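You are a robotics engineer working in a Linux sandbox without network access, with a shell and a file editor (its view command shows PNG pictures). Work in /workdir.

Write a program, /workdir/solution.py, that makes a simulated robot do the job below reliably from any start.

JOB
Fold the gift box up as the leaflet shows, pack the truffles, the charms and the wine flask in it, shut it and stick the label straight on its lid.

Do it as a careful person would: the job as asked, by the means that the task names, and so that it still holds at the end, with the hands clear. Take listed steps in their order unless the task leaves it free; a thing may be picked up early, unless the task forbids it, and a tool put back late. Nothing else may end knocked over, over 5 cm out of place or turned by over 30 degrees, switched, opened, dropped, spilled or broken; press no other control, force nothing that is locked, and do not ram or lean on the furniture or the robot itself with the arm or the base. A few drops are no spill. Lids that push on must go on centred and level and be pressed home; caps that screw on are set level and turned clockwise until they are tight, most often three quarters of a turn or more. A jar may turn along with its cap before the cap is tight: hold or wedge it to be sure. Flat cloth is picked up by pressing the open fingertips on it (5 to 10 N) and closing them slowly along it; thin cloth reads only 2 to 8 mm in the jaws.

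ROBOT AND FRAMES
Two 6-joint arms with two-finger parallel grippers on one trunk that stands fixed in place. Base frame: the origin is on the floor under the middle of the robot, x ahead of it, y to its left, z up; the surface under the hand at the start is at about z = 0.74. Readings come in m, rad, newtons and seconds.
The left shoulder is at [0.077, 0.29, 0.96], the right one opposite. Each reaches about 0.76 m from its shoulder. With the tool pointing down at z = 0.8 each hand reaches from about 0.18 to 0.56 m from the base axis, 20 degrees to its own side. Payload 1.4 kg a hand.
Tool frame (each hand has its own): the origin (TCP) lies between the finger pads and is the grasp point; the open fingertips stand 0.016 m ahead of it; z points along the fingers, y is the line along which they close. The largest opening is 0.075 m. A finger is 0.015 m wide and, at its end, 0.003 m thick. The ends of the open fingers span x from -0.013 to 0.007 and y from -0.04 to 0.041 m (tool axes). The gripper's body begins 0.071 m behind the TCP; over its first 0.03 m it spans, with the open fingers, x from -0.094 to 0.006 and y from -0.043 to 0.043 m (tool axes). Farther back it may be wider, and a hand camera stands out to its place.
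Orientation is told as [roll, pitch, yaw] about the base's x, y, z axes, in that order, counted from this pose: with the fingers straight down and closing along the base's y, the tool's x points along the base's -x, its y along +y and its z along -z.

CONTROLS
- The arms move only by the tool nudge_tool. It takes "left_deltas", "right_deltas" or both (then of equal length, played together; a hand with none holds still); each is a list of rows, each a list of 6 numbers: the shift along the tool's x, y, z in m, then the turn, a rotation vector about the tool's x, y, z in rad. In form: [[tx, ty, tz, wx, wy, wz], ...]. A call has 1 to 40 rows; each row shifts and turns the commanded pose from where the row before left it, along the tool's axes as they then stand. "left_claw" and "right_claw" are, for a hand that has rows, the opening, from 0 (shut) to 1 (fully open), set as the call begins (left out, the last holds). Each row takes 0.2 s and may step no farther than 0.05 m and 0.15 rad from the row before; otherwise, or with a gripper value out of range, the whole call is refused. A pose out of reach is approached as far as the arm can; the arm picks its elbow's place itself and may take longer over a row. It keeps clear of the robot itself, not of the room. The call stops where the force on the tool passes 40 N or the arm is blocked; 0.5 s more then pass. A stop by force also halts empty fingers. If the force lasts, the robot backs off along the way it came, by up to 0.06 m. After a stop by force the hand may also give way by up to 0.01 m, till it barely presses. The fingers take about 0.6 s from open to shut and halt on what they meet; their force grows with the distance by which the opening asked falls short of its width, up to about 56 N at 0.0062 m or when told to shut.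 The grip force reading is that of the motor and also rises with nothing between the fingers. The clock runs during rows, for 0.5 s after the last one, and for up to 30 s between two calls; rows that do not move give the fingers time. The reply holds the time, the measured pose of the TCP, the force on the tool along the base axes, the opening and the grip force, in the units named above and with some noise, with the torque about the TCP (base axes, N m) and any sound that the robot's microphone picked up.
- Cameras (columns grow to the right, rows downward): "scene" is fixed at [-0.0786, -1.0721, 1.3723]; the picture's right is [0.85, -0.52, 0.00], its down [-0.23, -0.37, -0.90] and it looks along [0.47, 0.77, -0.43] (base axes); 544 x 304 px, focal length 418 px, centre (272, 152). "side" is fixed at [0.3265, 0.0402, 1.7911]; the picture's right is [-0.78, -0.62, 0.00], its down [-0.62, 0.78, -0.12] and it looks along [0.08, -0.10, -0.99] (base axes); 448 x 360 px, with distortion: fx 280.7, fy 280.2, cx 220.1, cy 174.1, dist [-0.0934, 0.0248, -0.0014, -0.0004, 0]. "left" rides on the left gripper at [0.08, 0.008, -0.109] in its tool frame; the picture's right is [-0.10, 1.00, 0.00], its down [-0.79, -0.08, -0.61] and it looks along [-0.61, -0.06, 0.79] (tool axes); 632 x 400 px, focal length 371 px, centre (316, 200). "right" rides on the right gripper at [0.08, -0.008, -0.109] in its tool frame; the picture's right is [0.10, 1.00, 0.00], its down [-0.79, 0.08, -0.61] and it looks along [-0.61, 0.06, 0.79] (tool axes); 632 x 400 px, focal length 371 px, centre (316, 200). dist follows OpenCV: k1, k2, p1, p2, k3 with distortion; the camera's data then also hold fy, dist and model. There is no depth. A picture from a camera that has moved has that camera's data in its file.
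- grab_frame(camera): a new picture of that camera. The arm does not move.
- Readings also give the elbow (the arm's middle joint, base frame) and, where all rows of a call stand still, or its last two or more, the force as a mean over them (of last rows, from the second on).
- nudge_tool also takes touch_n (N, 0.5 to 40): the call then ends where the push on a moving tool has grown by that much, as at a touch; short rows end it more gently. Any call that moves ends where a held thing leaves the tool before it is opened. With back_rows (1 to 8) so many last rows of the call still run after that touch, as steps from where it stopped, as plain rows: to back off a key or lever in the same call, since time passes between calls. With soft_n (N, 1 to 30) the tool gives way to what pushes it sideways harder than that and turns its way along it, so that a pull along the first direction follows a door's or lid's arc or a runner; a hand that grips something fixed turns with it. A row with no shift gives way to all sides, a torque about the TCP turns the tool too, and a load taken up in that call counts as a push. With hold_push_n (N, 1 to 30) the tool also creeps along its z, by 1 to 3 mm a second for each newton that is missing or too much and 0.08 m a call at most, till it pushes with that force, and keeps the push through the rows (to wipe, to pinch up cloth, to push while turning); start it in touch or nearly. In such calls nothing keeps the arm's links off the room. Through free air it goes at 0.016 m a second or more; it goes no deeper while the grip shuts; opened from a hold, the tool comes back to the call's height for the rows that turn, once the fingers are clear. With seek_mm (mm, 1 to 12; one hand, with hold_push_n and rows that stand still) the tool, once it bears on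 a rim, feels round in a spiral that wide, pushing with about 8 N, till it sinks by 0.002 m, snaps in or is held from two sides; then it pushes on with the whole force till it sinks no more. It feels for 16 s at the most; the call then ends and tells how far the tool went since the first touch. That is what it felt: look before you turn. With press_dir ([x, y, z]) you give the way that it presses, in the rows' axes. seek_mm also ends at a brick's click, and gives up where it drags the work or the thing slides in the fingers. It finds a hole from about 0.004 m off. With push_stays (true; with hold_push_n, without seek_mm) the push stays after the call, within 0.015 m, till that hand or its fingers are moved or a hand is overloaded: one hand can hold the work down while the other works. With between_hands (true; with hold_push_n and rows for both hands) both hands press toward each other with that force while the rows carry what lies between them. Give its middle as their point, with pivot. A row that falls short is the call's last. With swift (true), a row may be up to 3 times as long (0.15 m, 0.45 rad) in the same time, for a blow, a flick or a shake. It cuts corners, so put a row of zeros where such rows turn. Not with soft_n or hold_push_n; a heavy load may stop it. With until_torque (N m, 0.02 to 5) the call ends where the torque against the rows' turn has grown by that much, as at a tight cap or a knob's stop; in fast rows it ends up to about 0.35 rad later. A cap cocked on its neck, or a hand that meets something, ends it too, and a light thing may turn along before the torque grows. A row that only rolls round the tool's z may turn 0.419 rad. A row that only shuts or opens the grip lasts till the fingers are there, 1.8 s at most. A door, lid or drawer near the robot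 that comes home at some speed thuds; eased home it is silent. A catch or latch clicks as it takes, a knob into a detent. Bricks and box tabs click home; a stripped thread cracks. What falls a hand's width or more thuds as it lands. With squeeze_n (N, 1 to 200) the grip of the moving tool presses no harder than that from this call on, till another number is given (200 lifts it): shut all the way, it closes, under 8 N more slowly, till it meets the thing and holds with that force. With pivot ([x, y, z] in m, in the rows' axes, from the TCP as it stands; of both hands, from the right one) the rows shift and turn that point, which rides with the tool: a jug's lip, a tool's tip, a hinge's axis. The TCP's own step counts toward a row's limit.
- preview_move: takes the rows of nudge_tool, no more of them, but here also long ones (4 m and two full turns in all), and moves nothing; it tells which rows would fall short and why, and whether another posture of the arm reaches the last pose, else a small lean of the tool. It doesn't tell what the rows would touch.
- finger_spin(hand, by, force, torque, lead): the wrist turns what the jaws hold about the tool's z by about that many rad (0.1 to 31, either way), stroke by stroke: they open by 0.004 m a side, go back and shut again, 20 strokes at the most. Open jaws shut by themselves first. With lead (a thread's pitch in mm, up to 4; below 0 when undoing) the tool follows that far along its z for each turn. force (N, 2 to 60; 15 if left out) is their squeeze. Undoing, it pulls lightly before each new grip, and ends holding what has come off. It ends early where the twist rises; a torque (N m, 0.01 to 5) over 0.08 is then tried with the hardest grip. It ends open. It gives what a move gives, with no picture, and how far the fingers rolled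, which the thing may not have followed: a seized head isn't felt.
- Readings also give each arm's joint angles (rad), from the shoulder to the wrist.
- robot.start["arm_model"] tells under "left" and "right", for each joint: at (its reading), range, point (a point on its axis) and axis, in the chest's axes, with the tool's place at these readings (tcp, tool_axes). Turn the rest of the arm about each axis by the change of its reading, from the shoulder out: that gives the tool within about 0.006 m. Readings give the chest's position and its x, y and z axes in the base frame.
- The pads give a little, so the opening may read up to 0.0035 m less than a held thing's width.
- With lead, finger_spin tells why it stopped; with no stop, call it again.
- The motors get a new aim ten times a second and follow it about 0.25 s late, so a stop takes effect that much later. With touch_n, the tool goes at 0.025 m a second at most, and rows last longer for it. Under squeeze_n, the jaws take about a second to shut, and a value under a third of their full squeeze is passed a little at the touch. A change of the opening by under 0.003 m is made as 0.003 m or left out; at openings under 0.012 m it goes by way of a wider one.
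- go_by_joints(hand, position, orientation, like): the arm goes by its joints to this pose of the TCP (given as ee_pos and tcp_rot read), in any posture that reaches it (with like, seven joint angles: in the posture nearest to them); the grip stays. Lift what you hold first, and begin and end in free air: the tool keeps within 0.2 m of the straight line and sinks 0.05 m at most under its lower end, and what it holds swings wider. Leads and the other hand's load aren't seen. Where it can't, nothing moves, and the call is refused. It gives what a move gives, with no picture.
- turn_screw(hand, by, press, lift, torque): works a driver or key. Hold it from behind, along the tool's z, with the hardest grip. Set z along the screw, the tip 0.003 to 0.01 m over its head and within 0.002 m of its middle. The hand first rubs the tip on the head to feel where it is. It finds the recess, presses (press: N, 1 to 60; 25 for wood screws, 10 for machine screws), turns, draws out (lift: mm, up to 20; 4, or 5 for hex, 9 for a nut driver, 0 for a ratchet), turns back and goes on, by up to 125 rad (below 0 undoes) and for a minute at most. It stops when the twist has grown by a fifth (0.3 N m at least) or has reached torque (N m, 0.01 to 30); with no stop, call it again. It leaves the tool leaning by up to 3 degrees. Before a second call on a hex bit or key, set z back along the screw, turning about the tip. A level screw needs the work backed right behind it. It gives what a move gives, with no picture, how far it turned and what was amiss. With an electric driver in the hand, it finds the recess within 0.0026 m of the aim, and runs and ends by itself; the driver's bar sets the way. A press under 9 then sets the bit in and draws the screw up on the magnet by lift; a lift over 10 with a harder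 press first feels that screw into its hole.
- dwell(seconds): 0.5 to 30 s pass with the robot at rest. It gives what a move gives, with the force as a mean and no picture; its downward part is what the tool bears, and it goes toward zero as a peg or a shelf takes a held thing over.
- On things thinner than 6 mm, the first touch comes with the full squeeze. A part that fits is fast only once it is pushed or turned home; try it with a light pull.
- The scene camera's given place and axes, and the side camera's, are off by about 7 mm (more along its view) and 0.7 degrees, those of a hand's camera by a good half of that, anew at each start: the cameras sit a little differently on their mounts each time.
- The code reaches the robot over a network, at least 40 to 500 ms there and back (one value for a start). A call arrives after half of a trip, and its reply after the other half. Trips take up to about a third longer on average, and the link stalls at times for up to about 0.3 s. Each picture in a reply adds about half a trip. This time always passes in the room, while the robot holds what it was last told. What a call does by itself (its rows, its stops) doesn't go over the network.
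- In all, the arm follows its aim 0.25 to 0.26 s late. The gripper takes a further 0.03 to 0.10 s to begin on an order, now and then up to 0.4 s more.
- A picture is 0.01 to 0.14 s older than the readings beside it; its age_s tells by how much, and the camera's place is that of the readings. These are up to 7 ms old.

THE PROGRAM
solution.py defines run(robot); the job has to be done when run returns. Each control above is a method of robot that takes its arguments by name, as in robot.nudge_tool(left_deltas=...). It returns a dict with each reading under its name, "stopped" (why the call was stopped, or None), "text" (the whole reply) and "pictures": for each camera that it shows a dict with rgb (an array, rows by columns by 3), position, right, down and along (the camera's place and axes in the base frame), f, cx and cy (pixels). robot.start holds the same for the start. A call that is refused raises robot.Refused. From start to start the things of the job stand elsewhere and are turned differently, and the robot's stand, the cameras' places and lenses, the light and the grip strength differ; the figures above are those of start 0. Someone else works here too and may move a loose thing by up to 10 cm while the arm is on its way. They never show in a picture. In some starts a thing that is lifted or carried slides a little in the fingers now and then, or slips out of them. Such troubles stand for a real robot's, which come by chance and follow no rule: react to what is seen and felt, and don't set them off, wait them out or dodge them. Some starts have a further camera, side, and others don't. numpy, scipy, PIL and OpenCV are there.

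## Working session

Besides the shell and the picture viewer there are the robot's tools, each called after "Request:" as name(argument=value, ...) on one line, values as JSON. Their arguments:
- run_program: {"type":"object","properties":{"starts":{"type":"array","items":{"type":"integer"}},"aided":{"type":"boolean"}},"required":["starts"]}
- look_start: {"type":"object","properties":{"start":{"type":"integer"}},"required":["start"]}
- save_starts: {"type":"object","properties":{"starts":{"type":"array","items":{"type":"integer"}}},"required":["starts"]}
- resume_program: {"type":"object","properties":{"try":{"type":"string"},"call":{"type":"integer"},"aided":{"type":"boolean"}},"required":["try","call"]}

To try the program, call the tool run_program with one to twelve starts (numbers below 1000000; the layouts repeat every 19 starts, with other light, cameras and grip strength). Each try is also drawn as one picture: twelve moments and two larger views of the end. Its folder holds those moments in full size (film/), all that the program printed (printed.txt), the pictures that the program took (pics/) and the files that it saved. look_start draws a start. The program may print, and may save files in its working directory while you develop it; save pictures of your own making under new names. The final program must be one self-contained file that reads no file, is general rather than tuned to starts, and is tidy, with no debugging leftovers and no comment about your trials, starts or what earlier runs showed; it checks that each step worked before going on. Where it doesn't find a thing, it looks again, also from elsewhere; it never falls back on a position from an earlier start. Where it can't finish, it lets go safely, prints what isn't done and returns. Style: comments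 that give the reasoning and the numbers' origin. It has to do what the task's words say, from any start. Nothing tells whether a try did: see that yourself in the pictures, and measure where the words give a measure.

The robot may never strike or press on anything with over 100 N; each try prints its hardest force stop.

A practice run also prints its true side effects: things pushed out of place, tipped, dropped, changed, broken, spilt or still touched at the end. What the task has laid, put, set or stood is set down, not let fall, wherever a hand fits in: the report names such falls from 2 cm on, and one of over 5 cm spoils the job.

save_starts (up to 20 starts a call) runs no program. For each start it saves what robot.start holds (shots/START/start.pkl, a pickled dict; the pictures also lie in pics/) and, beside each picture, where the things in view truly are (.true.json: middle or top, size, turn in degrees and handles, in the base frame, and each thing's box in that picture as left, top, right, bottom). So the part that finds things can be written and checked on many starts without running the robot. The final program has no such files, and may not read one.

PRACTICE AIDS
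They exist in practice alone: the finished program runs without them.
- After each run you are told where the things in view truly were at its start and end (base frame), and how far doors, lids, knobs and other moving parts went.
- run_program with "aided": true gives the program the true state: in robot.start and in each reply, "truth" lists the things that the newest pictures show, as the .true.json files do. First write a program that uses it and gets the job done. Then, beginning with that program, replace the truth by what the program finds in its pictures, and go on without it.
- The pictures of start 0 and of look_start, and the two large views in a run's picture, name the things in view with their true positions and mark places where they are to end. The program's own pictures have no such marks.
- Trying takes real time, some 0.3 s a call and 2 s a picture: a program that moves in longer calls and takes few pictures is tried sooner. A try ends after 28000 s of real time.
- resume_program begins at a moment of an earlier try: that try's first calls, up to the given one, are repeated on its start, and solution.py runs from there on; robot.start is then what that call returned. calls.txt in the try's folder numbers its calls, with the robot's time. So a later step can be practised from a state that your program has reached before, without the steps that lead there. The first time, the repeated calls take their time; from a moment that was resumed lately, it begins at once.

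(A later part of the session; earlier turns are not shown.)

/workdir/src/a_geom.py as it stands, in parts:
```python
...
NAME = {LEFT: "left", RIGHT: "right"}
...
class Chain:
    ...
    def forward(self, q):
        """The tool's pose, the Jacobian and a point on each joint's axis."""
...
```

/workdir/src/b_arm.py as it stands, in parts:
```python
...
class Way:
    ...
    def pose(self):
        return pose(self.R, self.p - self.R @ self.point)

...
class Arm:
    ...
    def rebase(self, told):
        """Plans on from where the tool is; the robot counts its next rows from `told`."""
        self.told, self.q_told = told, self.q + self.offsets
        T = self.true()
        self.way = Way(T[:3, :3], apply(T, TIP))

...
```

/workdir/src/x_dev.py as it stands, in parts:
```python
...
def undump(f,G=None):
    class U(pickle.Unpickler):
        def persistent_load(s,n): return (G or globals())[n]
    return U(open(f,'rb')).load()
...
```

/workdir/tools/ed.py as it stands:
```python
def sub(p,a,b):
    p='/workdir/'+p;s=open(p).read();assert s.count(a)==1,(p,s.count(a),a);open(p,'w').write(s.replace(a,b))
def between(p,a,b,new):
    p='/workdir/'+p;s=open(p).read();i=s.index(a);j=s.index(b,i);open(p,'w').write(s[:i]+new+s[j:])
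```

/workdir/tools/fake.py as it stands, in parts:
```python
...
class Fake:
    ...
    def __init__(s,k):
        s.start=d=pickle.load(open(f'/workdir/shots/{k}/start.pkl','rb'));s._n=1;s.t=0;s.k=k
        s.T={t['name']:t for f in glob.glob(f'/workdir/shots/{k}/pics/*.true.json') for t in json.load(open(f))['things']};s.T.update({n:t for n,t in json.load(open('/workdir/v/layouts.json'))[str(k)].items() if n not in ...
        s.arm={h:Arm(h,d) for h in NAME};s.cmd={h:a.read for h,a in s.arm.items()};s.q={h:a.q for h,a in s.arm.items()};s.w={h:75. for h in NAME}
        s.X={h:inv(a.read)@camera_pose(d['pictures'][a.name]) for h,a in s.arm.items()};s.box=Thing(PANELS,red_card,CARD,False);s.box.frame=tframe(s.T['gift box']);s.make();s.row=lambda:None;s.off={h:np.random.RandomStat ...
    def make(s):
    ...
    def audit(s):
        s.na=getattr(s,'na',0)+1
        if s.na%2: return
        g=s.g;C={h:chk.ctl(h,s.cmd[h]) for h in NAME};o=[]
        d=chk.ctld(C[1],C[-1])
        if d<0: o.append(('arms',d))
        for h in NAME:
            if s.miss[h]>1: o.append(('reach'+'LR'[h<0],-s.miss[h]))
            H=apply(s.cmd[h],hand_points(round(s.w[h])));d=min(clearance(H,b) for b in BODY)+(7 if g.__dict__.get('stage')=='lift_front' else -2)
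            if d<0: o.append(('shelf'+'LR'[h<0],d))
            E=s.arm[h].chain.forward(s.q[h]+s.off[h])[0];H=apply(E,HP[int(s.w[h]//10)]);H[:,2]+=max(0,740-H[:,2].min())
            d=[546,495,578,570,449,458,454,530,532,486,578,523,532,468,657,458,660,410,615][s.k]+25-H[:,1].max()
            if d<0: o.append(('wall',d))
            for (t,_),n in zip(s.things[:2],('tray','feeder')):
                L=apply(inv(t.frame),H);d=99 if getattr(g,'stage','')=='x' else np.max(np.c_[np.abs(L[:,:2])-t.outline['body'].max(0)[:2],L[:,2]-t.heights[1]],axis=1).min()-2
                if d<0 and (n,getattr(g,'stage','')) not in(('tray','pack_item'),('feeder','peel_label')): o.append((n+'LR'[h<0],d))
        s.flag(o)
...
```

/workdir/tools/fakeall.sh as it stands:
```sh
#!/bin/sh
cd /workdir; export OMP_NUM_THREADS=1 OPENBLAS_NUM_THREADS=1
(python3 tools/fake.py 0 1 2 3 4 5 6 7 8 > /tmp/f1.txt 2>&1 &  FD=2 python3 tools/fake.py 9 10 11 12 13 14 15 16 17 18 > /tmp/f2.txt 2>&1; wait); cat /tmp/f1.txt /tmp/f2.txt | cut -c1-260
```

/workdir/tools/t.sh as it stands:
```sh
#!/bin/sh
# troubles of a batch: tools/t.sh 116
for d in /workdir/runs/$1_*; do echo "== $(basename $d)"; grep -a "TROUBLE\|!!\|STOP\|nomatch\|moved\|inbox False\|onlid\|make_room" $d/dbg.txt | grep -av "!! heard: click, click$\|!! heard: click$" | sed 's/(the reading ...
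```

```bash
cd /workdir && sed -n 70,120p tools/fake.py; python3 - <<'E'
import sys;sys.path.insert(0,'tools')
from off import *
D={**undump('v/errs_0.pkl',globals()),**undump('v/errs_1.pkl',globals())}
k=list(D)[0];print(len(D),k,type(D[k]),D[k] if not isinstance(D[k],dict) else {a:str(b)[:200] for a,b in D[k].items()})
print(sorted({int(k.split('start')[1])%19 for k in D}))
E
```

```text
            p.update(right=T[:3,0],down=T[:3,1],along=T[:3,2],position=T[:3,3]/1e3)
        v=View(p,T,(0,0,0),None);v.hide(hs,0);im=np.empty(v.rgb.shape,'u1');im[:]=(190,150,120);
        for t,c in s.things[:1]+s.things[3:]: im[t.cover(v)>0]=c
        if s.g.screens: s.box=copy.copy(s.g.box)
        im[s.box.cover(v)>0]=(225,90,85)
        for t,c in s.things[1:3]: im[t.cover(v)>0]=c
        im[v.hidden>0]=40;p['rgb']=im
        return dict(pictures={camera:p},text='',stopped=None)
CUR=[0];_cm=Arm.command
def cm(a,way):
    r=_cm(a,way);T=pose(None,a.shift)@a.chain.forward(a.q_told)[0];G_=way.pose();s=CUR[0]
    s.flag([('pos'+'LR'[a.side<0],1-np.linalg.norm(T[:3,3]-G_[:3,3])),('rot'+'LR'[a.side<0],1-np.degrees(np.linalg.norm(logm(T[:3,:3].T@G_[:3,:3]))))]);return r
Arm.command=cm
if not os.environ.get('VIS'):
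    class V0: pass
    def cal(g):
        r=g.robot;g.box.frame=r.box.frame
        for h,a in g.arm.items(): a.offsets=r.off[h].copy();a.rebase(a.told)
        g.park(1,-1)
    def surv(g): r=g.robot;g.tray.frame,g.feeder.frame=r.things[0][0].frame,r.things[1][0].frame;g.screens=g.feeder.hulls();x=np.vstack(g.box.hulls())[:,0];g.room=[min(x.min(),np.vstack(g.tray.hulls()+g.screens)[:,0].min()),max(x.max()+20,665)]
    tch=Worker.touch
    def touch(g,s,*a,**k): tch(g,s,*a,**k);g.arm[s].shift[:]=0
    Worker.touch=touch;Worker.pinches=lambda g,h:g.arm[h].width<14
    al=Job.aim_label;ast=Arm.astray;Arm.astray=lambda a,limit=8:limit<13 and ast(a,limit)
    def aiml(g,R):
        g.stage='x';r=al(g,R);g.stage='';return r
    Job.aim_label=aiml;lo=Job.label_on_lid
    def lol(g):
        g.stage='x';r=lo(g);g.stage='';return r
    Job.label_on_lid=lol
    def view(g,side,*a,**k):
        v=V0();v.T=np.eye(4);v.hide=lambda *a:0;v.pivot=apply(g.arm[side or 1].true(),TIP);G[0]=g;return v
    G=[0];Worker.calibrate=cal;Worker.survey=surv;Hooks.view=view
    def srch(t,*a,**k):
        g=G[0];r=g.robot
        for (u,_),w in zip(r.things,[g.tray,g.feeder,g.label,*g.goods.values()]):
            if w is t and not(t is g.label and g.stage=='x'): t.frame=u.frame.copy()
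        return 1
    Thing.edges=lambda *a:[np.ones(60)]*5;Thing.search=srch;Thing.fit=lambda *a,**k:1;Thing.measure=lambda *a:0
    fp=Worker.find_place
    def fp2(g,*a): f=fp(g,*a);g.robot.places.append('%d,%d,%d'%tuple(xyy(f).round()));return f
    Worker.find_place=fp2
if __name__=='__main__':
    Hooks.keep=False
    for k in sys.argv[1:]: r=CUR[0]=Fake(int(k));run(r);print(k,'t=%.0f'%r.t,*r.places,getattr(r.g,'lab',''),'\n    ',' '.join('%s%d@%s'%(a[1],*b) for a,b in r.bad.items() if b[0]<=-1),flush=True)
42 105_start57 <class 'dict'> {1: '(array([ 0.0,  0.0, -0.0, -0.0,  0.0,  0.0]), array([-5.1, -6.3,  1.7]), array([[  -0.1,   -0.8,   -0.6,   85.9],\n       [   1.0,   -0.1,   -0.1,   17.2],\n       [  -0.0,   -0.6,    0.8, -114.1],\n    ', -1: '(array([-0.0, -0.0, -0.0,  0.0,  0.0,  0.0]), array([ 0.2,  2.8, -0.3]), array([[   0.1,   -0.8,   -0.6,   77.7],\n       [   1.0,    0.1,    0.1,   -8.0],\n       [  -0.0,   -0.6,    0.8, -108.9],\n    '}
[0, 1, 2, 3, 4, 5, 6, 7, 8, 9, 10, 11, 12, 13, 14, 15, 16, 17, 18]
```

```bash
cd /workdir && PYTHONPATH=tools python3 - <<'E'
from ed import *
sub('tools/fake.py',"s.off={h:np.random.RandomState(k+50+h*20).randn(6)*.028 for h in NAME}","E={**undump('/workdir/v/errs_0.pkl'),**undump('/workdir/v/errs_1.pkl')};E=[v for n,v in E.items() if int(n.split('start')[1])%19==k][-1];s.off={h:E[h][0] for h in NAME};s.stand={h:E[h][1] for h in NAME}")
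sub('tools/fake.py',"E=s.arm[h].chain.forward(s.q[h]+s.off[h])[0];H=","E=pose(None,s.stand[h])@s.arm[h].chain.forward(s.q[h]+s.off[h])[0];H=")
sub('tools/fake.py',"T=pose(None,a.shift)@a.chain","T=pose(None,a.shift+a.stand)@a.chain")
sub('tools/fake.py',"a.offsets=r.off[h].copy();a.rebase(a.told)","a.offsets=r.off[h].copy();a.stand=r.stand[h];g.worst=0;a.rebase(a.told)")
E
time tools/fakeall.sh
```

```text
0 t=743 330,-42,1 334,-75,-5 330,-1,0 330,50,0 362,-34,26 347,-6,13 ([0.0, 0.0], 52, 0, 1) 
     
1 t=759 333,-50,3 333,-94,-1 330,1,0 330,49,0 358,-14,27 367,-1,20 ([0.0, 0.0], 52, 0, -1) 
     
2 t=736 333,-10,1 330,-10,0 330,0,0 331,117,1 359,1,27 341,6,9 ([0.0, 0.0], 52, 0, 1) 
     
3 t=759 331,-29,2 329,-62,2 329,0,0 331,49,0 358,-1,27 367,-3,20 ([0.0, 0.0], 52, 12, -1) 
     
4 t=746 328,-143,1 326,-180,1 325,-84,-5 331,-7,1 359,-121,27 329,-63,14 ([0.0, 0.0], 52, 0, 1) 
     shelfL-9@carry:1298/shut:1978 shelfL-9@look:1011/work:1956 shelfL-9@fold_win:1890
5 t=742 334,-62,1 329,-104,0 331,0,0 330,51,0 358,-38,27 354,-38,18 ([0.0, 0.0], 52, 0, -1) 
     
6 t=743 336,-34,5 333,-65,-1 330,1,0 331,51,0 362,-1,26 350,39,16 ([0.0, 0.0], 52, 0, 1) 
     
7 t=733 333,-21,0 331,-12,-1 330,1,0 334,69,-1 364,4,27 343,10,10 ([0.0, 0.0], 52, 0, 1) 
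     
8 t=731 332,-43,0 330,-75,-2 331,-1,0 330,50,0 360,-12,27 343,6,9 ([0.0, 0.0], 52, 0, 1) 
     
9 t=732 335,-76,2 333,-118,1 331,-12,0 330,50,0 362,-58,26 344,2,8 ([0.0, 0.0], 52, 0, 1) 
     
10 t=759 332,-30,2 332,-69,-1 330,0,0 331,51,0 358,-4,27 369,12,21 ([0.0, 0.0], 52, 0, -1) 
     
11 t=728 333,-21,0 330,-11,0 330,1,0 331,67,-1 361,-1,27 344,1,8 ([0.0, 0.0], 52, 0, 1) 
     
12 t=761 333,-54,0 332,-102,0 332,1,0 330,50,0 361,-33,27 376,-2,19 ([0.0, 0.0], 52, 12, -1) 
     
13 t=757 331,-37,-1 331,-80,-4 332,1,-1 333,51,-1 360,1,27 392,23,18 ([0.0, 0.0], 52, 12, -1) 
     
14 t=730 320,29,1 330,-8,0 330,5,-1 335,102,0 359,0,27 354,-24,15 ([0.0, 0.0], 52, 12, -1) 
     
15 t=760 329,-71,0 332,-105,0 330,-2,0 330,50,0 358,-44,27 343,7,10 ([0.0, 0.0], 52, 0, 1) 
     
16 t=744 333,-19,1 332,-9,0 330,-1,0 343,93,1 359,0,27 380,15,19 ([0.0, 0.0], 52, 12, -1) 
     
17 t=738 339,-137,8 336,-152,0 348,-38,-3 333,-7,1 362,-82,26 345,-21,12 ([0.0, 0.0], 52, 0, 1) 
     
18 t=751 333,-20,0 332,-21,0 330,1,0 330,50,0 363,-1,26 370,-17,18 ([0.0, 0.0], 52, 12, -1) 
     
real	9m27.506s
user	17m37.680s
sys	0m0.371s
```

Request:
run_program(starts=[178,185,179,174,172,181,183,169], aided=true)

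```text
start 178: the program ran to its end; ended at 939 s after 386 calls; force stops 0; side effects: none; picture: runs/124_start178/film.png
truly, at the start (base frame, m): gift box middle [0.383, 0.024, 0.741], turned -70.0 degrees; truffles middle [0.388, 0.352, 0.753], turned 74.0 degrees; gift box inside top [0.387, 0.026, 0.743], turned -70.0 degrees; charms middle [0.47, 0.328, 0.753], turned 74.0 degrees; wine flask middle [0.307, 0.376, 0.755], turned 164.0 degrees; label middle [0.395, -0.358, 0.815], turned -105.0 degrees; gift box left inner wall middle [0.313, 0.218, 0.741], turned to 0.0 degrees (shut 90.0, open 0.0); gift box left wall top middle [0.326, 0.182, 0.741], turned to 0.0 degrees (shut 90.0, open 0.0); gift box left outer wall middle [0.339, 0.146, 0.741], turned to -0.0 degrees (shut 90.0, open 0.0); label feeder middle [0.437, -0.369, 0.777], turned -105.0 degrees; gift box left back ear middle [0.429, 0.164, 0.741], turned to 0.0 degrees (shut 90.0, open 0.0); gift box left front ear middle [0.259, 0.101, 0.741], turned to -0.0 degrees (shut 90.0, open 0.0); gift tray middle [0.388, 0.352, 0.746], turned 74.0 degrees; gift box left lid wing middle [0.517, 0.189, 0.741], turned to 0.0 degrees (shut 90.0, open 0.0); gift box back wall middle [0.47, 0.056, 0.741], turned to -0.0 degrees (shut 90.0, open 0.0); gift box front wall middle [0.297, -0.007, 0.741], turned to 0.0 degrees (shut 90.0, open 0.0)
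truly, at the end (base frame, m): gift box middle [0.321, 0.008, 0.741], turned -85.0 degrees; truffles middle [0.321, 0.023, 0.751], turned -84.0 degrees; gift box inside top [0.325, 0.008, 0.743], turned -85.0 degrees; charms middle [0.321, 0.012, 0.768], turned 95.0 degrees; wine flask middle [0.321, 0.016, 0.786], turned 6.0 degrees; label middle [0.324, -0.014, 0.812], turned -86.0 degrees; label feeder middle [0.436, -0.369, 0.777], turned -106.0 degrees; gift tray middle [0.388, 0.352, 0.746], turned 74.0 degrees; gift box left wall top middle [0.314, 0.098, 0.812], turned to 91.0 degrees (shut 90.0, open 0.0); gift box left outer wall middle [0.313, 0.101, 0.777], turned to 89.6 degrees (shut 90.0, open 0.0); gift box right wall top middle [0.328, -0.082, 0.812], turned to 92.4 degrees (shut 90.0, open 0.0); gift box left back ear middle [0.344, 0.1, 0.775], turned to 89.5 degrees (shut 90.0, open 0.0); gift box left inner wall middle [0.314, 0.094, 0.777], turned to 88.4 degrees (shut 90.0, open 0.0); gift box left lid wing middle [0.316, 0.089, 0.784], turned to 91.8 degrees (shut 90.0, open 0.0); gift box left front ear middle [0.282, 0.095, 0.776], turned to 89.5 degrees (shut 90.0, open 0.0); gift box right outer wall middle [0.328, -0.086, 0.777], turned to 89.6 degrees (shut 90.0, open 0.0)
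truly, parts that move: gift box left inner wall turns from 90 (shut) to 0 (open) degrees: 0 at the start, 0 to 111 on the way, 88.4 at the end; gift box left wall top turns from 90 (shut) to 0 (open) degrees: 0 at the start, 0 to 94.3 on the way, 91 at the end; gift box left outer wall turns from 90 (shut) to 0 (open) degrees: -0 at the start, -0.3 to 90.4 on the way, 89.6 at the end; gift box left back ear turns from 90 (shut) to 0 (open) degrees: 0 at the start, 0 to 128.2 on the way, 89.5 at the end; gift box left front ear turns from 90 (shut) to 0 (open) degrees: -0 at the start, -21.2 to 146.8 on the way, 89.5 at the end; gift box left lid wing turns from 90 (shut) to 0 (open) degrees: 0 at the start, -1.4 to 160 on the way, 91.8 at the end; gift box back wall turns from 90 (shut) to 0 (open) degrees: -0 at the start, -0 to 140.8 on the way, 90.9 at the end; gift box front wall turns from 90 (shut) to 0 (open) degrees: 0 at the start, -54.7 to 146 on the way, 89.4 at the end

start 185: the program ran to its end; ended at 180 s after 94 calls; force stops 0; side effects: gift box front is still touched; picture: runs/124_start185/film.png
truly, at the start (base frame, m): gift box middle [0.362, 0.0, 0.741], turned -74.0 degrees; truffles middle [0.394, 0.405, 0.753], turned -72.0 degrees; gift box inside top [0.366, 0.001, 0.743], turned -74.0 degrees; charms middle [0.313, 0.379, 0.753], turned -72.0 degrees; wine flask middle [0.475, 0.43, 0.755], turned 18.0 degrees; label middle [0.341, -0.348, 0.815], turned -60.0 degrees; label feeder middle [0.378, -0.327, 0.777], turned -60.0 degrees; gift box left inner wall middle [0.307, 0.199, 0.741], turned to 0.0 degrees (shut 90.0, open 0.0); gift box left wall top middle [0.317, 0.162, 0.741], turned to 0.0 degrees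 (shut 90.0, open 0.0); gift box left outer wall middle [0.327, 0.125, 0.741], turned to -0.0 degrees (shut 90.0, open 0.0); gift box left back ear middle [0.418, 0.135, 0.741], turned to 0.0 degrees (shut 90.0, open 0.0); gift box left front ear middle [0.244, 0.087, 0.741], turned to -0.0 degrees (shut 90.0, open 0.0); gift tray middle [0.394, 0.405, 0.746], turned -72.0 degrees; gift box right inner wall middle [0.417, -0.198, 0.741], turned to 0.0 degrees (shut 90.0, open 0.0); gift box left lid wing middle [0.508, 0.153, 0.741], turned to 0.0 degrees (shut 90.0, open 0.0); gift box right wall top middle [0.407, -0.161, 0.741], turned to 0.0 degrees (shut 90.0, open 0.0)
truly, at the end (base frame, m): gift box middle [0.23, 0.025, 0.777], turned -90.0 degrees; truffles middle [0.394, 0.405, 0.753], turned -72.0 degrees; gift box inside top [0.226, 0.025, 0.778], turned -90.0 degrees; charms middle [0.313, 0.379, 0.753], turned -72.0 degrees; wine flask middle [0.475, 0.43, 0.755], turned 18.0 degrees; label middle [0.341, -0.348, 0.815], turned -60.0 degrees; gift box right front ear middle [0.275, -0.09, 0.779], turned to 1.4 degrees (shut 90.0, open 0.0); gift box right lid wing middle [0.257, -0.083, 0.741], turned to 0.1 degrees (shut 90.0, open 0.0); gift box front wall middle [0.274, 0.025, 0.78], turned to -127.6 degrees (shut 90.0, open 0.0); gift box right outer wall middle [0.231, -0.104, 0.778], turned to -1.4 degrees (shut 90.0, open 0.0); gift box lid middle [0.258, 0.025, 0.741], turned to 74.4 degrees (shut 90.0, open 0.0); gift box right back ear middle [0.189, -0.09, 0.776], turned to -10.2 degrees (shut 90.0, open 0.0); gift box right wall top middle [0.231, -0.143, 0.779], turned to -0.0 degrees (shut 90.0, open 0.0); gift box back wall middle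 [0.193, 0.025, 0.776], turned to 140.7 degrees (shut 90.0, open 0.0); gift box tuck flap middle [0.344, 0.026, 0.742], turned to 0.6 degrees (shut 90.0, open 0.0); gift box right inner wall middle [0.232, -0.181, 0.78], turned to -0.0 degrees (shut 90.0, open 0.0)
truly, parts that move: gift box left inner wall turns from 90 (shut) to 0 (open) degrees: 0 at the start, 0 to 0 on the way, -0 at the end; gift box left wall top turns from 90 (shut) to 0 (open) degrees: 0 at the start, 0 to 0 on the way, -0 at the end; gift box left outer wall turns from 90 (shut) to 0 (open) degrees: -0 at the start, -0.7 to 2.3 on the way, -0.7 at the end; gift box left back ear turns from 90 (shut) to 0 (open) degrees: 0 at the start, 0 to 0.4 on the way, 0.4 at the end; gift box left front ear turns from 90 (shut) to 0 (open) degrees: -0 at the start, -0 to 1 on the way, 1 at the end; gift box right inner wall turns from 90 (shut) to 0 (open) degrees: 0 at the start, 0 to 0 on the way, -0 at the end; gift box left lid wing turns from 90 (shut) to 0 (open) degrees: 0 at the start, 0 to 1.4 on the way, 1.4 at the end; gift box right wall top turns from 90 (shut) to 0 (open) degrees: 0 at the start, 0 to 0 on the way, -0 at the end
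STOP raising the front and back walls the box isn't seen

start 179: the program ran to its end; ended at 850 s after 393 calls; force stops 1, the hardest at 41 N; side effects: none; picture: runs/124_start179/film.png
truly, at the start (base frame, m): gift box middle [0.369, -0.036, 0.741], turned -59.0 degrees; truffles middle [0.466, 0.289, 0.753], turned -86.0 degrees; gift box inside top [0.373, -0.034, 0.743], turned -59.0 degrees; charms middle [0.381, 0.283, 0.753], turned -86.0 degrees; wine flask middle [0.55, 0.294, 0.755], turned 4.0 degrees; label middle [0.464, -0.389, 0.815], turned -124.0 degrees; gift box left inner wall middle [0.264, 0.141, 0.741], turned to 0.0 degrees (shut 90.0, open 0.0); gift box left wall top middle [0.284, 0.108, 0.741], turned to -0.0 degrees (shut 90.0, open 0.0); gift box left back ear middle [0.389, 0.109, 0.741], turned to 0.0 degrees (shut 90.0, open 0.0); gift box left outer wall middle [0.304, 0.075, 0.741], turned to -0.0 degrees (shut 90.0, open 0.0); gift tray middle [0.466, 0.289, 0.746], turned -86.0 degrees; gift box left lid wing middle [0.471, 0.15, 0.741], turned to 0.0 degrees (shut 90.0, open 0.0); gift box left front ear middle [0.233, 0.017, 0.741], turned to -0.0 degrees (shut 90.0, open 0.0); label feeder middle [0.5, -0.412, 0.777], turned -124.0 degrees; gift box back wall middle [0.449, 0.01, 0.741], turned to -0.0 degrees (shut 90.0, open 0.0); gift box lid middle [0.526, 0.056, 0.741], turned to -0.0 degrees (shut 90.0, open 0.0)
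truly, at the end (base frame, m): gift box middle [0.335, 0.006, 0.741], turned -81.0 degrees; truffles middle [0.329, 0.018, 0.751], turned -81.0 degrees; gift box inside top [0.339, 0.006, 0.743], turned -81.0 degrees; charms middle [0.334, 0.003, 0.768], turned -81.0 degrees; wine flask middle [0.332, 0.011, 0.786], turned 8.0 degrees; label middle [0.336, -0.011, 0.812], turned -82.0 degrees; gift box left wall top middle [0.32, 0.095, 0.812], turned to 91.6 degrees (shut 90.0, open 0.0); gift tray middle [0.49, 0.295, 0.746], turned -83.0 degrees; label feeder middle [0.5, -0.412, 0.777], turned -124.0 degrees; gift box left outer wall middle [0.32, 0.098, 0.777], turned to 89.6 degrees (shut 90.0, open 0.0); gift box left back ear middle [0.351, 0.099, 0.775], turned to 89.5 degrees (shut 90.0, open 0.0); gift box right wall top middle [0.35, -0.083, 0.812], turned to 92.6 degrees (shut 90.0, open 0.0); gift box left lid wing middle [0.324, 0.087, 0.784], turned to 89.7 degrees (shut 90.0, open 0.0); gift box left inner wall middle [0.321, 0.091, 0.777], turned to 87.8 degrees (shut 90.0, open 0.0); gift box left front ear middle [0.289, 0.089, 0.776], turned to 89.5 degrees (shut 90.0, open 0.0); gift box right front ear middle [0.318, -0.088, 0.776], turned to 89.5 degrees (shut 90.0, open 0.0)
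truly, parts that move: gift box left inner wall turns from 90 (shut) to 0 (open) degrees: 0 at the start, -0.5 to 111.3 on the way, 87.8 at the end; gift box left wall top turns from 90 (shut) to 0 (open) degrees: -0 at the start, -0.7 to 94.4 on the way, 91.6 at the end; gift box left back ear turns from 90 (shut) to 0 (open) degrees: 0 at the start, 0 to 128.3 on the way, 89.5 at the end; gift box left outer wall turns from 90 (shut) to 0 (open) degrees: -0 at the start, -0.3 to 90.3 on the way, 89.6 at the end; gift box left lid wing turns from 90 (shut) to 0 (open) degrees: 0 at the start, -1.4 to 157.5 on the way, 89.7 at the end; gift box left front ear turns from 90 (shut) to 0 (open) degrees: -0 at the start, -24.5 to 147.9 on the way, 89.5 at the end; gift box back wall turns from 90 (shut) to 0 (open) degrees: -0 at the start, -0 to 141 on the way, 90.9 at the end; gift box lid turns from 90 (shut) to 0 (open) degrees: -0 at the start, -33.6 to 91.5 on the way, 91.5 at the end

start 174: the program ran to its end; ended at 294 s after 140 calls; force stops 3, the hardest at 42 N; side effects: gift box front is still touched; gift box right front ear is still touched; picture: runs/124_start174/film.png
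truly, at the start (base frame, m): gift box middle [0.29, -0.083, 0.741], turned -113.0 degrees; truffles middle [0.336, 0.305, 0.753], turned 82.0 degrees; gift box inside top [0.293, -0.084, 0.743], turned -113.0 degrees; charms middle [0.42, 0.292, 0.753], turned 82.0 degrees; wine flask middle [0.252, 0.317, 0.755], turned 172.0 degrees; label middle [0.331, -0.458, 0.815], turned -71.0 degrees; gift box back wall middle [0.375, -0.118, 0.741], turned to -0.0 degrees (shut 90.0, open 0.0); gift box right back ear middle [0.328, -0.224, 0.741], turned to 0.0 degrees (shut 90.0, open 0.0); gift box right outer wall middle [0.239, -0.202, 0.741], turned to -0.0 degrees (shut 90.0, open 0.0); gift box front wall middle [0.205, -0.047, 0.741], turned to 0.0 degrees (shut 90.0, open 0.0); gift box lid middle [0.458, -0.154, 0.741], turned to -0.0 degrees (shut 90.0, open 0.0); gift box right wall top middle [0.224, -0.237, 0.741], turned to 0.0 degrees (shut 90.0, open 0.0); gift box left back ear middle [0.418, -0.012, 0.741], turned to 0.0 degrees (shut 90.0, open 0.0); gift box right front ear middle [0.161, -0.154, 0.741], turned to -0.0 degrees (shut 90.0, open 0.0); gift box left outer wall middle [0.34, 0.036, 0.741], turned to -0.0 degrees (shut 90.0, open 0.0); gift box left inner wall middle [0.37, 0.107, 0.741], turned to 0.0 degrees (shut 90.0, open 0.0)
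truly, at the end (base frame, m): gift box middle [0.341, -0.069, 0.741], turned -92.0 degrees; truffles middle [0.336, 0.307, 0.753], turned 82.0 degrees; gift box inside top [0.345, -0.069, 0.743], turned -92.0 degrees; charms middle [0.42, 0.296, 0.753], turned 82.0 degrees; wine flask middle [0.252, 0.319, 0.755], turned 173.0 degrees; label middle [0.331, -0.458, 0.815], turned -71.0 degrees; gift box right front ear middle [0.274, -0.181, 0.776], turned to -13.6 degrees (shut 90.0, open 0.0); gift box front wall middle [0.284, -0.067, 0.777], turned to 89.3 degrees (shut 90.0, open 0.0); gift box right outer wall middle [0.336, -0.198, 0.742], turned to 0.1 degrees (shut 90.0, open 0.0); gift box right wall top middle [0.335, -0.237, 0.742], turned to -0.0 degrees (shut 90.0, open 0.0); gift box left front ear middle [0.3, 0.045, 0.776], turned to 28.2 degrees (shut 90.0, open 0.0); gift box right back ear middle [0.406, -0.186, 0.773], turned to 0.3 degrees (shut 90.0, open 0.0); gift box back wall middle [0.411, -0.071, 0.774], turned to 67.3 degrees (shut 90.0, open 0.0); gift box right inner wall middle [0.333, -0.275, 0.742], turned to -0.1 degrees (shut 90.0, open 0.0); gift box left back ear middle [0.391, 0.025, 0.782], turned to 76.9 degrees (shut 90.0, open 0.0); gift box left wall top middle [0.347, 0.099, 0.742], turned to 0.2 degrees (shut 90.0, open 0.0)
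truly, parts that move: gift box back wall turns from 90 (shut) to 0 (open) degrees: -0 at the start, -0.1 to 140.7 on the way, 67.3 at the end; gift box right back ear turns from 90 (shut) to 0 (open) degrees: 0 at the start, -3.8 to 0.3 on the way, 0.3 at the end; gift box right outer wall turns from 90 (shut) to 0 (open) degrees: -0 at the start, -4.1 to 2.3 on the way, 0.1 at the end; gift box front wall turns from 90 (shut) to 0 (open) degrees: 0 at the start, -51.9 to 151.7 on the way, 89.3 at the end; gift box lid turns from 90 (shut) to 0 (open) degrees: -0 at the start, -0 to 10.3 on the way, 10.3 at the end; gift box right wall top turns from 90 (shut) to 0 (open) degrees: 0 at the start, 0 to 0.2 on the way, -0 at the end; gift box left back ear turns from 90 (shut) to 0 (open) degrees: 0 at the start, 0 to 135.7 on the way, 76.9 at the end; gift box right front ear turns from 90 (shut) to 0 (open) degrees: -0 at the start, -46.4 to 0.7 on the way, -13.6 at the end
STOP folding the ears in folding an ear: stopped in row 14 (left hand): the force on the tool passed its limit at 42 N (the readings are from after the stop); the commanded pose is now the measured one

start 172: the program ran to its end; ended at 902 s after 409 calls; force stops 0; side effects: none; picture: runs/124_start172/film.png
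truly, at the start (base frame, m): gift box middle [0.324, -0.036, 0.741], turned -121.0 degrees; truffles middle [0.369, 0.286, 0.753], turned -81.0 degrees; gift box inside top [0.328, -0.038, 0.743], turned -121.0 degrees; charms middle [0.285, 0.274, 0.753], turned -81.0 degrees; wine flask middle [0.453, 0.299, 0.755], turned 9.0 degrees; label middle [0.338, -0.446, 0.815], turned -64.0 degrees; gift box front wall middle [0.246, 0.012, 0.741], turned to 0.0 degrees (shut 90.0, open 0.0); gift box right front ear middle [0.187, -0.087, 0.741], turned to -0.0 degrees (shut 90.0, open 0.0); gift box right outer wall middle [0.258, -0.146, 0.741], turned to -0.0 degrees (shut 90.0, open 0.0); gift box left front ear middle [0.306, 0.11, 0.741], turned to -0.0 degrees (shut 90.0, open 0.0); gift box right wall top middle [0.238, -0.179, 0.741], turned to 0.0 degrees (shut 90.0, open 0.0); gift box back wall middle [0.403, -0.083, 0.741], turned to -0.0 degrees (shut 90.0, open 0.0); gift box right back ear middle [0.343, -0.181, 0.741], turned to 0.0 degrees (shut 90.0, open 0.0); gift box right inner wall middle [0.218, -0.212, 0.741], turned to 0.0 degrees (shut 90.0, open 0.0); gift box left wall top middle [0.411, 0.108, 0.741], turned to 0.0 degrees (shut 90.0, open 0.0); gift tray middle [0.369, 0.286, 0.746], turned -81.0 degrees
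truly, at the end (base frame, m): gift box middle [0.352, -0.006, 0.741], turned -76.0 degrees; truffles middle [0.35, 0.005, 0.751], turned -76.0 degrees; gift box inside top [0.356, -0.005, 0.743], turned -76.0 degrees; charms middle [0.352, -0.009, 0.768], turned -76.0 degrees; wine flask middle [0.353, 0.0, 0.786], turned 13.0 degrees; label middle [0.355, -0.027, 0.812], turned -77.0 degrees; gift tray middle [0.369, 0.288, 0.746], turned -82.0 degrees; label feeder middle [0.377, -0.427, 0.777], turned -64.0 degrees; gift box left wall top middle [0.33, 0.081, 0.812], turned to 91.5 degrees (shut 90.0, open 0.0); gift box right wall top middle [0.374, -0.094, 0.812], turned to 92.6 degrees (shut 90.0, open 0.0); gift box right front ear middle [0.343, -0.101, 0.776], turned to 89.5 degrees (shut 90.0, open 0.0); gift box left outer wall middle [0.329, 0.085, 0.777], turned to 89.6 degrees (shut 90.0, open 0.0); gift box left back ear middle [0.36, 0.089, 0.775], turned to 89.5 degrees (shut 90.0, open 0.0); gift box right outer wall middle [0.374, -0.097, 0.777], turned to 89.6 degrees (shut 90.0, open 0.0); gift box left inner wall middle [0.331, 0.078, 0.777], turned to 87.9 degrees (shut 90.0, open 0.0); gift box right inner wall middle [0.373, -0.09, 0.777], turned to 86.8 degrees (shut 90.0, open 0.0)
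truly, parts that move: gift box front wall turns from 90 (shut) to 0 (open) degrees: 0 at the start, -46.3 to 146.3 on the way, 89.4 at the end; gift box right front ear turns from 90 (shut) to 0 (open) degrees: -0 at the start, -22 to 144.6 on the way, 89.5 at the end; gift box right outer wall turns from 90 (shut) to 0 (open) degrees: -0 at the start, -4.1 to 90.4 on the way, 89.6 at the end; gift box left front ear turns from 90 (shut) to 0 (open) degrees: -0 at the start, -22 to 145.9 on the way, 89.5 at the end; gift box right wall top turns from 90 (shut) to 0 (open) degrees: 0 at the start, 0 to 99.4 on the way, 92.6 at the end; gift box back wall turns from 90 (shut) to 0 (open) degrees: -0 at the start, -0 to 139.6 on the way, 91 at the end; gift box right back ear turns from 90 (shut) to 0 (open) degrees: 0 at the start, -1.8 to 150.3 on the way, 89.5 at the end; gift box right inner wall turns from 90 (shut) to 0 (open) degrees: 0 at the start, -0.1 to 109.3 on the way, 86.8 at the end

start 181: the program ran to its end; ended at 972 s after 407 calls; force stops 0; side effects: none; picture: runs/124_start181/film.png
truly, at the start (base frame, m): gift box middle [0.268, -0.057, 0.741], turned -101.0 degrees; truffles middle [0.369, 0.296, 0.753], turned -98.0 degrees; gift box inside top [0.272, -0.057, 0.743], turned -101.0 degrees; charms middle [0.285, 0.308, 0.753], turned -98.0 degrees; wine flask middle [0.453, 0.283, 0.755], turned -8.0 degrees; label middle [0.305, -0.456, 0.815], turned -85.0 degrees; gift box back wall middle [0.359, -0.075, 0.741], turned to -0.0 degrees (shut 90.0, open 0.0); gift box left inner wall middle [0.309, 0.146, 0.741], turned to 0.0 degrees (shut 90.0, open 0.0); gift box right back ear middle [0.335, -0.187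, 0.741], turned to 0.0 degrees (shut 90.0, open 0.0); gift box left wall top middle [0.301, 0.108, 0.741], turned to 0.0 degrees (shut 90.0, open 0.0); gift box right outer wall middle [0.243, -0.183, 0.741], turned to -0.0 degrees (shut 90.0, open 0.0); gift tray middle [0.369, 0.296, 0.746], turned -98.0 degrees; gift box lid middle [0.447, -0.092, 0.741], turned to -0.0 degrees (shut 90.0, open 0.0); gift box left outer wall middle [0.294, 0.07, 0.741], turned to -0.0 degrees (shut 90.0, open 0.0); gift box right wall top middle [0.236, -0.221, 0.741], turned to 0.0 degrees (shut 90.0, open 0.0); gift box right lid wing middle [0.426, -0.198, 0.741], turned to 0.0 degrees (shut 90.0, open 0.0)
truly, at the end (base frame, m): gift box middle [0.348, -0.006, 0.741], turned -73.0 degrees; truffles middle [0.346, 0.006, 0.751], turned -74.0 degrees; gift box inside top [0.352, -0.004, 0.743], turned -73.0 degrees; charms middle [0.351, -0.008, 0.768], turned -73.0 degrees; label middle [0.355, -0.025, 0.812], turned -75.0 degrees; gift tray middle [0.369, 0.296, 0.746], turned -98.0 degrees; label feeder middle [0.348, -0.453, 0.777], turned -85.0 degrees; gift box left wall top middle [0.322, 0.081, 0.812], turned to 91.8 degrees (shut 90.0, open 0.0); gift box right wall top middle [0.374, -0.092, 0.812], turned to 92.8 degrees (shut 90.0, open 0.0); gift box right front ear middle [0.343, -0.101, 0.776], turned to 89.5 degrees (shut 90.0, open 0.0); gift box left back ear middle [0.351, 0.09, 0.775], turned to 89.5 degrees (shut 90.0, open 0.0); gift box left outer wall middle [0.321, 0.084, 0.777], turned to 89.6 degrees (shut 90.0, open 0.0); gift box left inner wall middle [0.323, 0.077, 0.777], turned to 87.6 degrees (shut 90.0, open 0.0); gift box left lid wing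 middle [0.326, 0.073, 0.784], turned to 90.3 degrees (shut 90.0, open 0.0); gift box right outer wall middle [0.375, -0.095, 0.777], turned to 89.6 degrees (shut 90.0, open 0.0); gift box left front ear middle [0.292, 0.072, 0.776], turned to 89.5 degrees (shut 90.0, open 0.0)
truly, parts that move: gift box back wall turns from 90 (shut) to 0 (open) degrees: -0 at the start, -0.1 to 140.1 on the way, 91 at the end; gift box left inner wall turns from 90 (shut) to 0 (open) degrees: 0 at the start, -0.1 to 112.3 on the way, 87.6 at the end; gift box right back ear turns from 90 (shut) to 0 (open) degrees: 0 at the start, -2.5 to 142.6 on the way, 89.5 at the end; gift box left wall top turns from 90 (shut) to 0 (open) degrees: 0 at the start, 0 to 97.1 on the way, 91.8 at the end; gift box right outer wall turns from 90 (shut) to 0 (open) degrees: -0 at the start, -4.1 to 90.3 on the way, 89.6 at the end; gift box lid turns from 90 (shut) to 0 (open) degrees: -0 at the start, -35.2 to 91.5 on the way, 91.4 at the end; gift box left outer wall turns from 90 (shut) to 0 (open) degrees: -0 at the start, -0.7 to 90.4 on the way, 89.6 at the end; gift box right wall top turns from 90 (shut) to 0 (open) degrees: 0 at the start, 0 to 99.3 on the way, 92.8 at the end

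start 183: the program ran to its end; ended at 525 s after 219 calls; force stops 1, the hardest at 43 N; side effects: gift box right inner is still touched; gift box left side is still touched; gift box left inner is still touched; picture: runs/124_start183/film.png
truly, at the start (base frame, m): gift box middle [0.28, -0.095, 0.741], turned -105.0 degrees; truffles middle [0.367, 0.269, 0.753], turned -90.0 degrees; gift box inside top [0.284, -0.096, 0.743], turned -105.0 degrees; charms middle [0.282, 0.27, 0.753], turned -90.0 degrees; wine flask middle [0.452, 0.269, 0.755], turned 0.0 degrees; label middle [0.372, -0.445, 0.815], turned -73.0 degrees; gift box left inner wall middle [0.332, 0.105, 0.741], turned to 0.0 degrees (shut 90.0, open 0.0); gift box left wall top middle [0.323, 0.068, 0.741], turned to 0.0 degrees (shut 90.0, open 0.0); gift box back wall middle [0.369, -0.118, 0.741], turned to -0.0 degrees (shut 90.0, open 0.0); gift box right back ear middle [0.338, -0.229, 0.741], turned to 0.0 degrees (shut 90.0, open 0.0); gift box right outer wall middle [0.247, -0.219, 0.741], turned to -0.0 degrees (shut 90.0, open 0.0); gift box left outer wall middle [0.313, 0.03, 0.741], turned to -0.0 degrees (shut 90.0, open 0.0); gift box left front ear middle [0.222, 0.04, 0.741], turned to -0.0 degrees (shut 90.0, open 0.0); gift box front wall middle [0.191, -0.071, 0.741], turned to 0.0 degrees (shut 90.0, open 0.0); gift box right wall top middle [0.237, -0.257, 0.741], turned to 0.0 degrees (shut 90.0, open 0.0); gift tray middle [0.367, 0.269, 0.746], turned -90.0 degrees
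truly, at the end (base frame, m): gift box middle [0.331, 0.06, 0.741], turned -89.0 degrees; truffles middle [0.367, 0.269, 0.753], turned -90.0 degrees; gift box inside top [0.335, 0.06, 0.743], turned -89.0 degrees; charms middle [0.282, 0.27, 0.753], turned -90.0 degrees; wine flask middle [0.452, 0.269, 0.755], turned 0.0 degrees; label middle [0.372, -0.445, 0.815], turned -73.0 degrees; gift box left front ear middle [0.298, 0.149, 0.776], turned to 89.8 degrees (shut 90.0, open 0.0); gift box right front ear middle [0.302, -0.031, 0.776], turned to 89.4 degrees (shut 90.0, open 0.0); gift box right inner wall middle [0.333, -0.011, 0.783], turned to 68.9 degrees (shut 90.0, open 0.0); gift box right outer wall middle [0.333, -0.034, 0.777], turned to 88.4 degrees (shut 90.0, open 0.0); gift box left outer wall middle [0.329, 0.153, 0.777], turned to 90.3 degrees (shut 90.0, open 0.0); gift box right wall top middle [0.333, -0.032, 0.813], turned to 82.7 degrees (shut 90.0, open 0.0); gift box left inner wall middle [0.33, 0.147, 0.778], turned to 98.4 degrees (shut 90.0, open 0.0); gift box left wall top middle [0.33, 0.149, 0.813], turned to 82.1 degrees (shut 90.0, open 0.0); gift box right back ear middle [0.366, -0.03, 0.777], turned to 89.3 degrees (shut 90.0, open 0.0); gift box left back ear middle [0.362, 0.15, 0.777], turned to 89.8 degrees (shut 90.0, open 0.0)
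truly, parts that move: gift box left inner wall turns from 90 (shut) to 0 (open) degrees: 0 at the start, 0 to 111.3 on the way, 98.4 at the end; gift box left wall top turns from 90 (shut) to 0 (open) degrees: 0 at the start, 0 to 96.3 on the way, 82.1 at the end; gift box back wall turns from 90 (shut) to 0 (open) degrees: -0 at the start, -0.1 to 139.8 on the way, 87.6 at the end; gift box right back ear turns from 90 (shut) to 0 (open) degrees: 0 at the start, -1.9 to 144.7 on the way, 89.3 at the end; gift box right outer wall turns from 90 (shut) to 0 (open) degrees: -0 at the start, -4.1 to 90.3 on the way, 88.4 at the end; gift box left outer wall turns from 90 (shut) to 0 (open) degrees: -0 at the start, -0.5 to 90.3 on the way, 90.3 at the end; gift box left front ear turns from 90 (shut) to 0 (open) degrees: -0 at the start, -22.5 to 146.1 on the way, 89.8 at the end; gift box front wall turns from 90 (shut) to 0 (open) degrees: 0 at the start, -47.7 to 146.5 on the way, 90 at the end
STOP folding the right side wall a pose is out of reach

start 169: the program ran to its end; ended at 941 s after 395 calls; force stops 0; side effects: none; picture: runs/124_start169/film.png
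truly, at the start (base frame, m): gift box middle [0.463, -0.119, 0.741], turned -99.0 degrees; truffles middle [0.468, 0.218, 0.753], turned -67.0 degrees; gift box inside top [0.467, -0.12, 0.743], turned -99.0 degrees; charms middle [0.39, 0.184, 0.753], turned -67.0 degrees; wine flask middle [0.547, 0.251, 0.755], turned 23.0 degrees; label middle [0.402, -0.514, 0.815], turned -127.0 degrees; gift box left front ear middle [0.391, 0.009, 0.741], turned to -0.0 degrees (shut 90.0, open 0.0); gift box left wall top middle [0.489, 0.047, 0.741], turned to 0.0 degrees (shut 90.0, open 0.0); gift box left inner wall middle [0.495, 0.085, 0.741], turned to 0.0 degrees (shut 90.0, open 0.0); gift box left outer wall middle [0.483, 0.008, 0.741], turned to -0.0 degrees (shut 90.0, open 0.0); gift box front wall middle [0.372, -0.105, 0.741], turned to 0.0 degrees (shut 90.0, open 0.0); gift box right front ear middle [0.355, -0.219, 0.741], turned to -0.0 degrees (shut 90.0, open 0.0); gift tray middle [0.468, 0.218, 0.746], turned -67.0 degrees; gift box right outer wall middle [0.443, -0.247, 0.741], turned to -0.0 degrees (shut 90.0, open 0.0); gift box right wall top middle [0.437, -0.285, 0.741], turned to 0.0 degrees (shut 90.0, open 0.0); gift box left back ear middle [0.57, -0.019, 0.741], turned to 0.0 degrees (shut 90.0, open 0.0)
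truly, at the end (base frame, m): gift box middle [0.339, -0.019, 0.741], turned -77.0 degrees; truffles middle [0.338, -0.01, 0.751], turned -77.0 degrees; gift box inside top [0.343, -0.018, 0.743], turned -77.0 degrees; charms middle [0.339, -0.021, 0.768], turned -77.0 degrees; wine flask middle [0.337, -0.018, 0.786], turned 13.0 degrees; label middle [0.342, -0.039, 0.812], turned -78.0 degrees; gift box right wall top middle [0.36, -0.107, 0.812], turned to 92.8 degrees (shut 90.0, open 0.0); gift tray middle [0.464, 0.224, 0.746], turned -70.0 degrees; gift box right outer wall middle [0.36, -0.11, 0.777], turned to 89.6 degrees (shut 90.0, open 0.0); gift box right inner wall middle [0.359, -0.104, 0.777], turned to 86.6 degrees (shut 90.0, open 0.0); gift box right lid wing middle [0.359, -0.097, 0.784], turned to 93.0 degrees (shut 90.0, open 0.0); gift box left wall top middle [0.318, 0.068, 0.812], turned to 91.3 degrees (shut 90.0, open 0.0); gift box right back ear middle [0.389, -0.1, 0.775], turned to 89.5 degrees (shut 90.0, open 0.0); door lever middle [0.089, 0.472, 1.021], turned to -0.0 degrees (shut 0.0, open 40.0); gift box left outer wall middle [0.318, 0.072, 0.777], turned to 89.6 degrees (shut 90.0, open 0.0); gift box left back ear middle [0.348, 0.075, 0.775], turned to 89.5 degrees (shut 90.0, open 0.0)
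truly, parts that move: gift box left front ear turns from 90 (shut) to 0 (open) degrees: -0 at the start, -24.9 to 146.2 on the way, 89.5 at the end; gift box left wall top turns from 90 (shut) to 0 (open) degrees: 0 at the start, 0 to 98.3 on the way, 91.3 at the end; gift box left inner wall turns from 90 (shut) to 0 (open) degrees: 0 at the start, 0 to 113 on the way, 88.1 at the end; gift box left outer wall turns from 90 (shut) to 0 (open) degrees: -0 at the start, -0.4 to 90.4 on the way, 89.6 at the end; gift box front wall turns from 90 (shut) to 0 (open) degrees: 0 at the start, -48.8 to 147.4 on the way, 89.4 at the end; gift box right front ear turns from 90 (shut) to 0 (open) degrees: -0 at the start, -24.9 to 148.6 on the way, 89.5 at the end; gift box right outer wall turns from 90 (shut) to 0 (open) degrees: -0 at the start, -4.1 to 90.4 on the way, 89.6 at the end; gift box right wall top turns from 90 (shut) to 0 (open) degrees: 0 at the start, 0 to 99.4 on the way, 92.8 at the end
```

```bash
cd /workdir && tools/t.sh 124 170; grep -h " cal " runs/124*/dbg.txt | cut -c1-140
```

```text
== 124_start169
87 c37 make_room L | box(463 -119 y-9 t0)
    onlid v99 [-0.2 -1.2 -0.0] true [ -1.6 -20.2  -1.0]
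    onlid v101 [-0.3 -1.5  0.2] true [ -1.6 -20.2  -1.0]
== 124_start172
94 c37 make_room L | box(362 -32 y-33 t0)
99 c47 make_room L | box(362 -32 y-33 t0)
    onlid v101 [-0.2 -1.5 -2.0] true [ -2.2 -21.1  -1.0]
    onlid v103 [-0.3 -2.8  0.4] true [ -2.2 -21.1  -1.0]
== 124_start174
94 c37 make_room L | box(353 -79 y-26 t0)
98 c46 make_room L | box(353 -79 y-26 t0)
   !! stopped in row 11 (left hand):  42 N 
264 c121 fold_front_ear L TROUBLE stopped in row 11 (left hand):  42 N 
   !! stopped in row 11 (left hand):  40 N 
273 c127 fold_front_ear L TROUBLE stopped in row 11 (left hand):  40 N 
   !! stopped in row 14 (left hand):  42 N 
287 c133 fold_front_ear L TROUBLE stopped in row 14 (left hand):  42 N 
STOP folding the ears in folding an ear: stopped in row 14 (left hand):  42 N 
== 124_start178
85 c37 make_room R | box(383 24 y20 t0)
   !! stopped in row 10 (left hand): the held thing left the tool; the commanded pose is now the measured one
    onlid v97 [ 3.1 -2.7  0.8] true [  1.1 -22.2  -1.0]
    onlid v99 [ 3.3 -3.4  1.3] true [  1.1 -22.2  -1.0]
== 124_start179
79 c37 make_room R | box(369 -36 y31 t0)
   !! heard: click, click stopped in row 3 (right hand):  41 N 
    onlid v98 [-0.7  2.3  0.7] true [ -1.7 -16.9  -1.0]
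    onlid v100 [-1.0  1.5  0.5] true [ -1.7 -16.9  -1.0]
== 124_start181
104 c37 make_room L | box(352 -54 y-27 t0)
109 c46 make_room L | box(352 -54 y-27 t0)
   !! stopped in row 13 (left hand): the held thing left the tool; the commanded pose is now the measured one
    onlid v101 [ 2.6 -0.8 -2.2] true [  1.1 -20.2  -2.0]
    onlid v103 [ 2.2 -2.5 -0.2] true [  1.1 -20.2  -2.0]
== 124_start183
101 c37 make_room L | box(359 -90 y-30 t0)
106 c46 make_room L | box(359 -90 y-30 t0)
   !! left hand : row 25 (row 25: the arm would meet the robot's body; short by 0.006 m and 0.0 rad)
   !! heard: click, click stopped in row 2 (left hand):  43 N 
   !! right hand : row 5 (row 5: the arm would meet the other arm; short by 0.007 m and 0.0 rad)
   !! right hand : row 1 (row 1: the arm would meet the other arm; short by 0.025 m and 0.017 rad)
525 c217 lock_wall R TROUBLE a pose is out of reach | box(331 60 y1 t0)
STOP folding the right side wall a pose is out of reach
== 124_start185
81 c37 make_room R | box(362 0 y16 t0)
    nomatch v26 0.39
    nomatch v28 0.21
    nomatch v30 0.23
169 c61 flip  TROUBLE the box isn't seen | box(230 25 y0 t145)
    nomatch v32 0.38
    nomatch v34 0.26
    nomatch v36 0.22
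STOP raising the front and back walls the box isn't seen
64 cal t box e(-1.0 -2.8 y0.1) [ 1.3  2.2  1.0 -0.1 -8.0  0.8] [-0.9  1.6 -2.9 -5.4  5.8 -0.7] w1.5
59 cal t box e(-1.3 2.3 y0.1) [-0.6  2.8 -1.5 -6.9 -5.5  1.7] [ 1.4  0.4 -0.6  4.9  3.5 -1.0] w2.1
59 cal t box e(-1.1 0.3 y0.0) [-0.7  2.3  0.3 -6.3 -3.5  0.8] [ 1.3  0.6 -3.6  4.4  4.4 -1.5] w1.5
63 cal t box e(1.0 0.2 y-0.3) [ 1.2 -2.2  0.1  7.2  1.8 -1.2] [0.4 0.4 0.4 1.8 1.9 0.6] w1.5
58 cal t box e(-0.5 -0.0 y-0.3) [ 0.9 -1.0 -2.5  4.2 -0.7  0.3] [ -3.5  -1.5   2.3 -15.6  -0.7   1.1] w2.0
64 cal t box e(-0.4 4.2 y-0.3) [-1.4  0.8 -0.3 -7.5  0.5  1.9] [ 4.2 -1.9  1.8 18.2  2.2 -4.3] w1.2
62 cal t box e(-1.2 -0.9 y0.1) [ 2.2 -0.7 -1.6  9.2 -2.3  0.7] [ 1.7 -1.2  2.9  6.7 -4.5 -1.1] w1.4
60 cal t box e(2.5 2.1 y-0.1) [ 2.3  3.0 -1.8  7.8 -7.0 -0.5] [ -6.3   0.1   0.9 -25.8   1.9  -0.2] w1.6
```

```bash
cd /workdir && cut -c1-200 runs/124_start185/dbg.txt | tail -16; sed -n 55,80p runs/124_start185/calls.txt | cut -c1-160; ls runs/124_start185/film
```

```text
75 survey  tray e(-4.4 4.5 y-0.2) eeder e(-2.3 4.2 y-0.2)
SAVED s1 call 33 t=75
    look R v20 q0.98  e(2.3 2.4 y-0.1)  sh [ 0.0 -0.3  1.0]
81 c37 make_room R |  box(362 0 y16 t0)
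    look L v22 q0.99  e(2.7 0.9 y0.0)  sh [-0.4 -1.4  0.1]
112 c33 lift_front  | F~71 box(362 0 y16 t0)
119 c56 carry R   | F=83 box(330 19 y0 t0)
    look L v24 q1.00  e(2.1 0.3 y0.3)  sh [ 0.7 -1.6  1.0]
    nomatch v26 0.39
    nomatch v28 0.21
    nomatch v30 0.23
169 c61 flip  TROUBLE the box isn't seen | B~141 F~-128 L~74 rbe~-10 box(230 25 y0 t145)
    nomatch v32 0.38
    nomatch v34 0.26
    nomatch v36 0.22
STOP raising the front and back walls the box isn't seen
55 112.2 s grab_frame
56 112.4 s grab_frame
57 119.4 s nudge_tool
58 120.4 s nudge_tool
59 123.2 s nudge_tool
60 123.4 s grab_frame
61 123.6 s grab_frame
62 126.0 s nudge_tool
63 127.6 s nudge_tool
64 128.7 s nudge_tool
65 133.8 s nudge_tool
66 134.8 s nudge_tool
67 136.2 s nudge_tool
68 137.7 s nudge_tool
69 139.1 s nudge_tool
70 140.1 s nudge_tool
71 143.1 s nudge_tool
72 145.2 s nudge_tool
73 150.8 s dwell
74 158.0 s nudge_tool
75 159.2 s nudge_tool
76 162.8 s nudge_tool
77 163.0 s grab_frame
78 163.2 s grab_frame
79 165.8 s nudge_tool
80 165.9 s grab_frame
00_0s.png
01_16s.png
02_41s.png
03_62s.png
04_73s.png
05_87s.png
06_100s.png
07_119s.png
08_143s.png
09_163s.png
10_173s.png
11_180s.png
```

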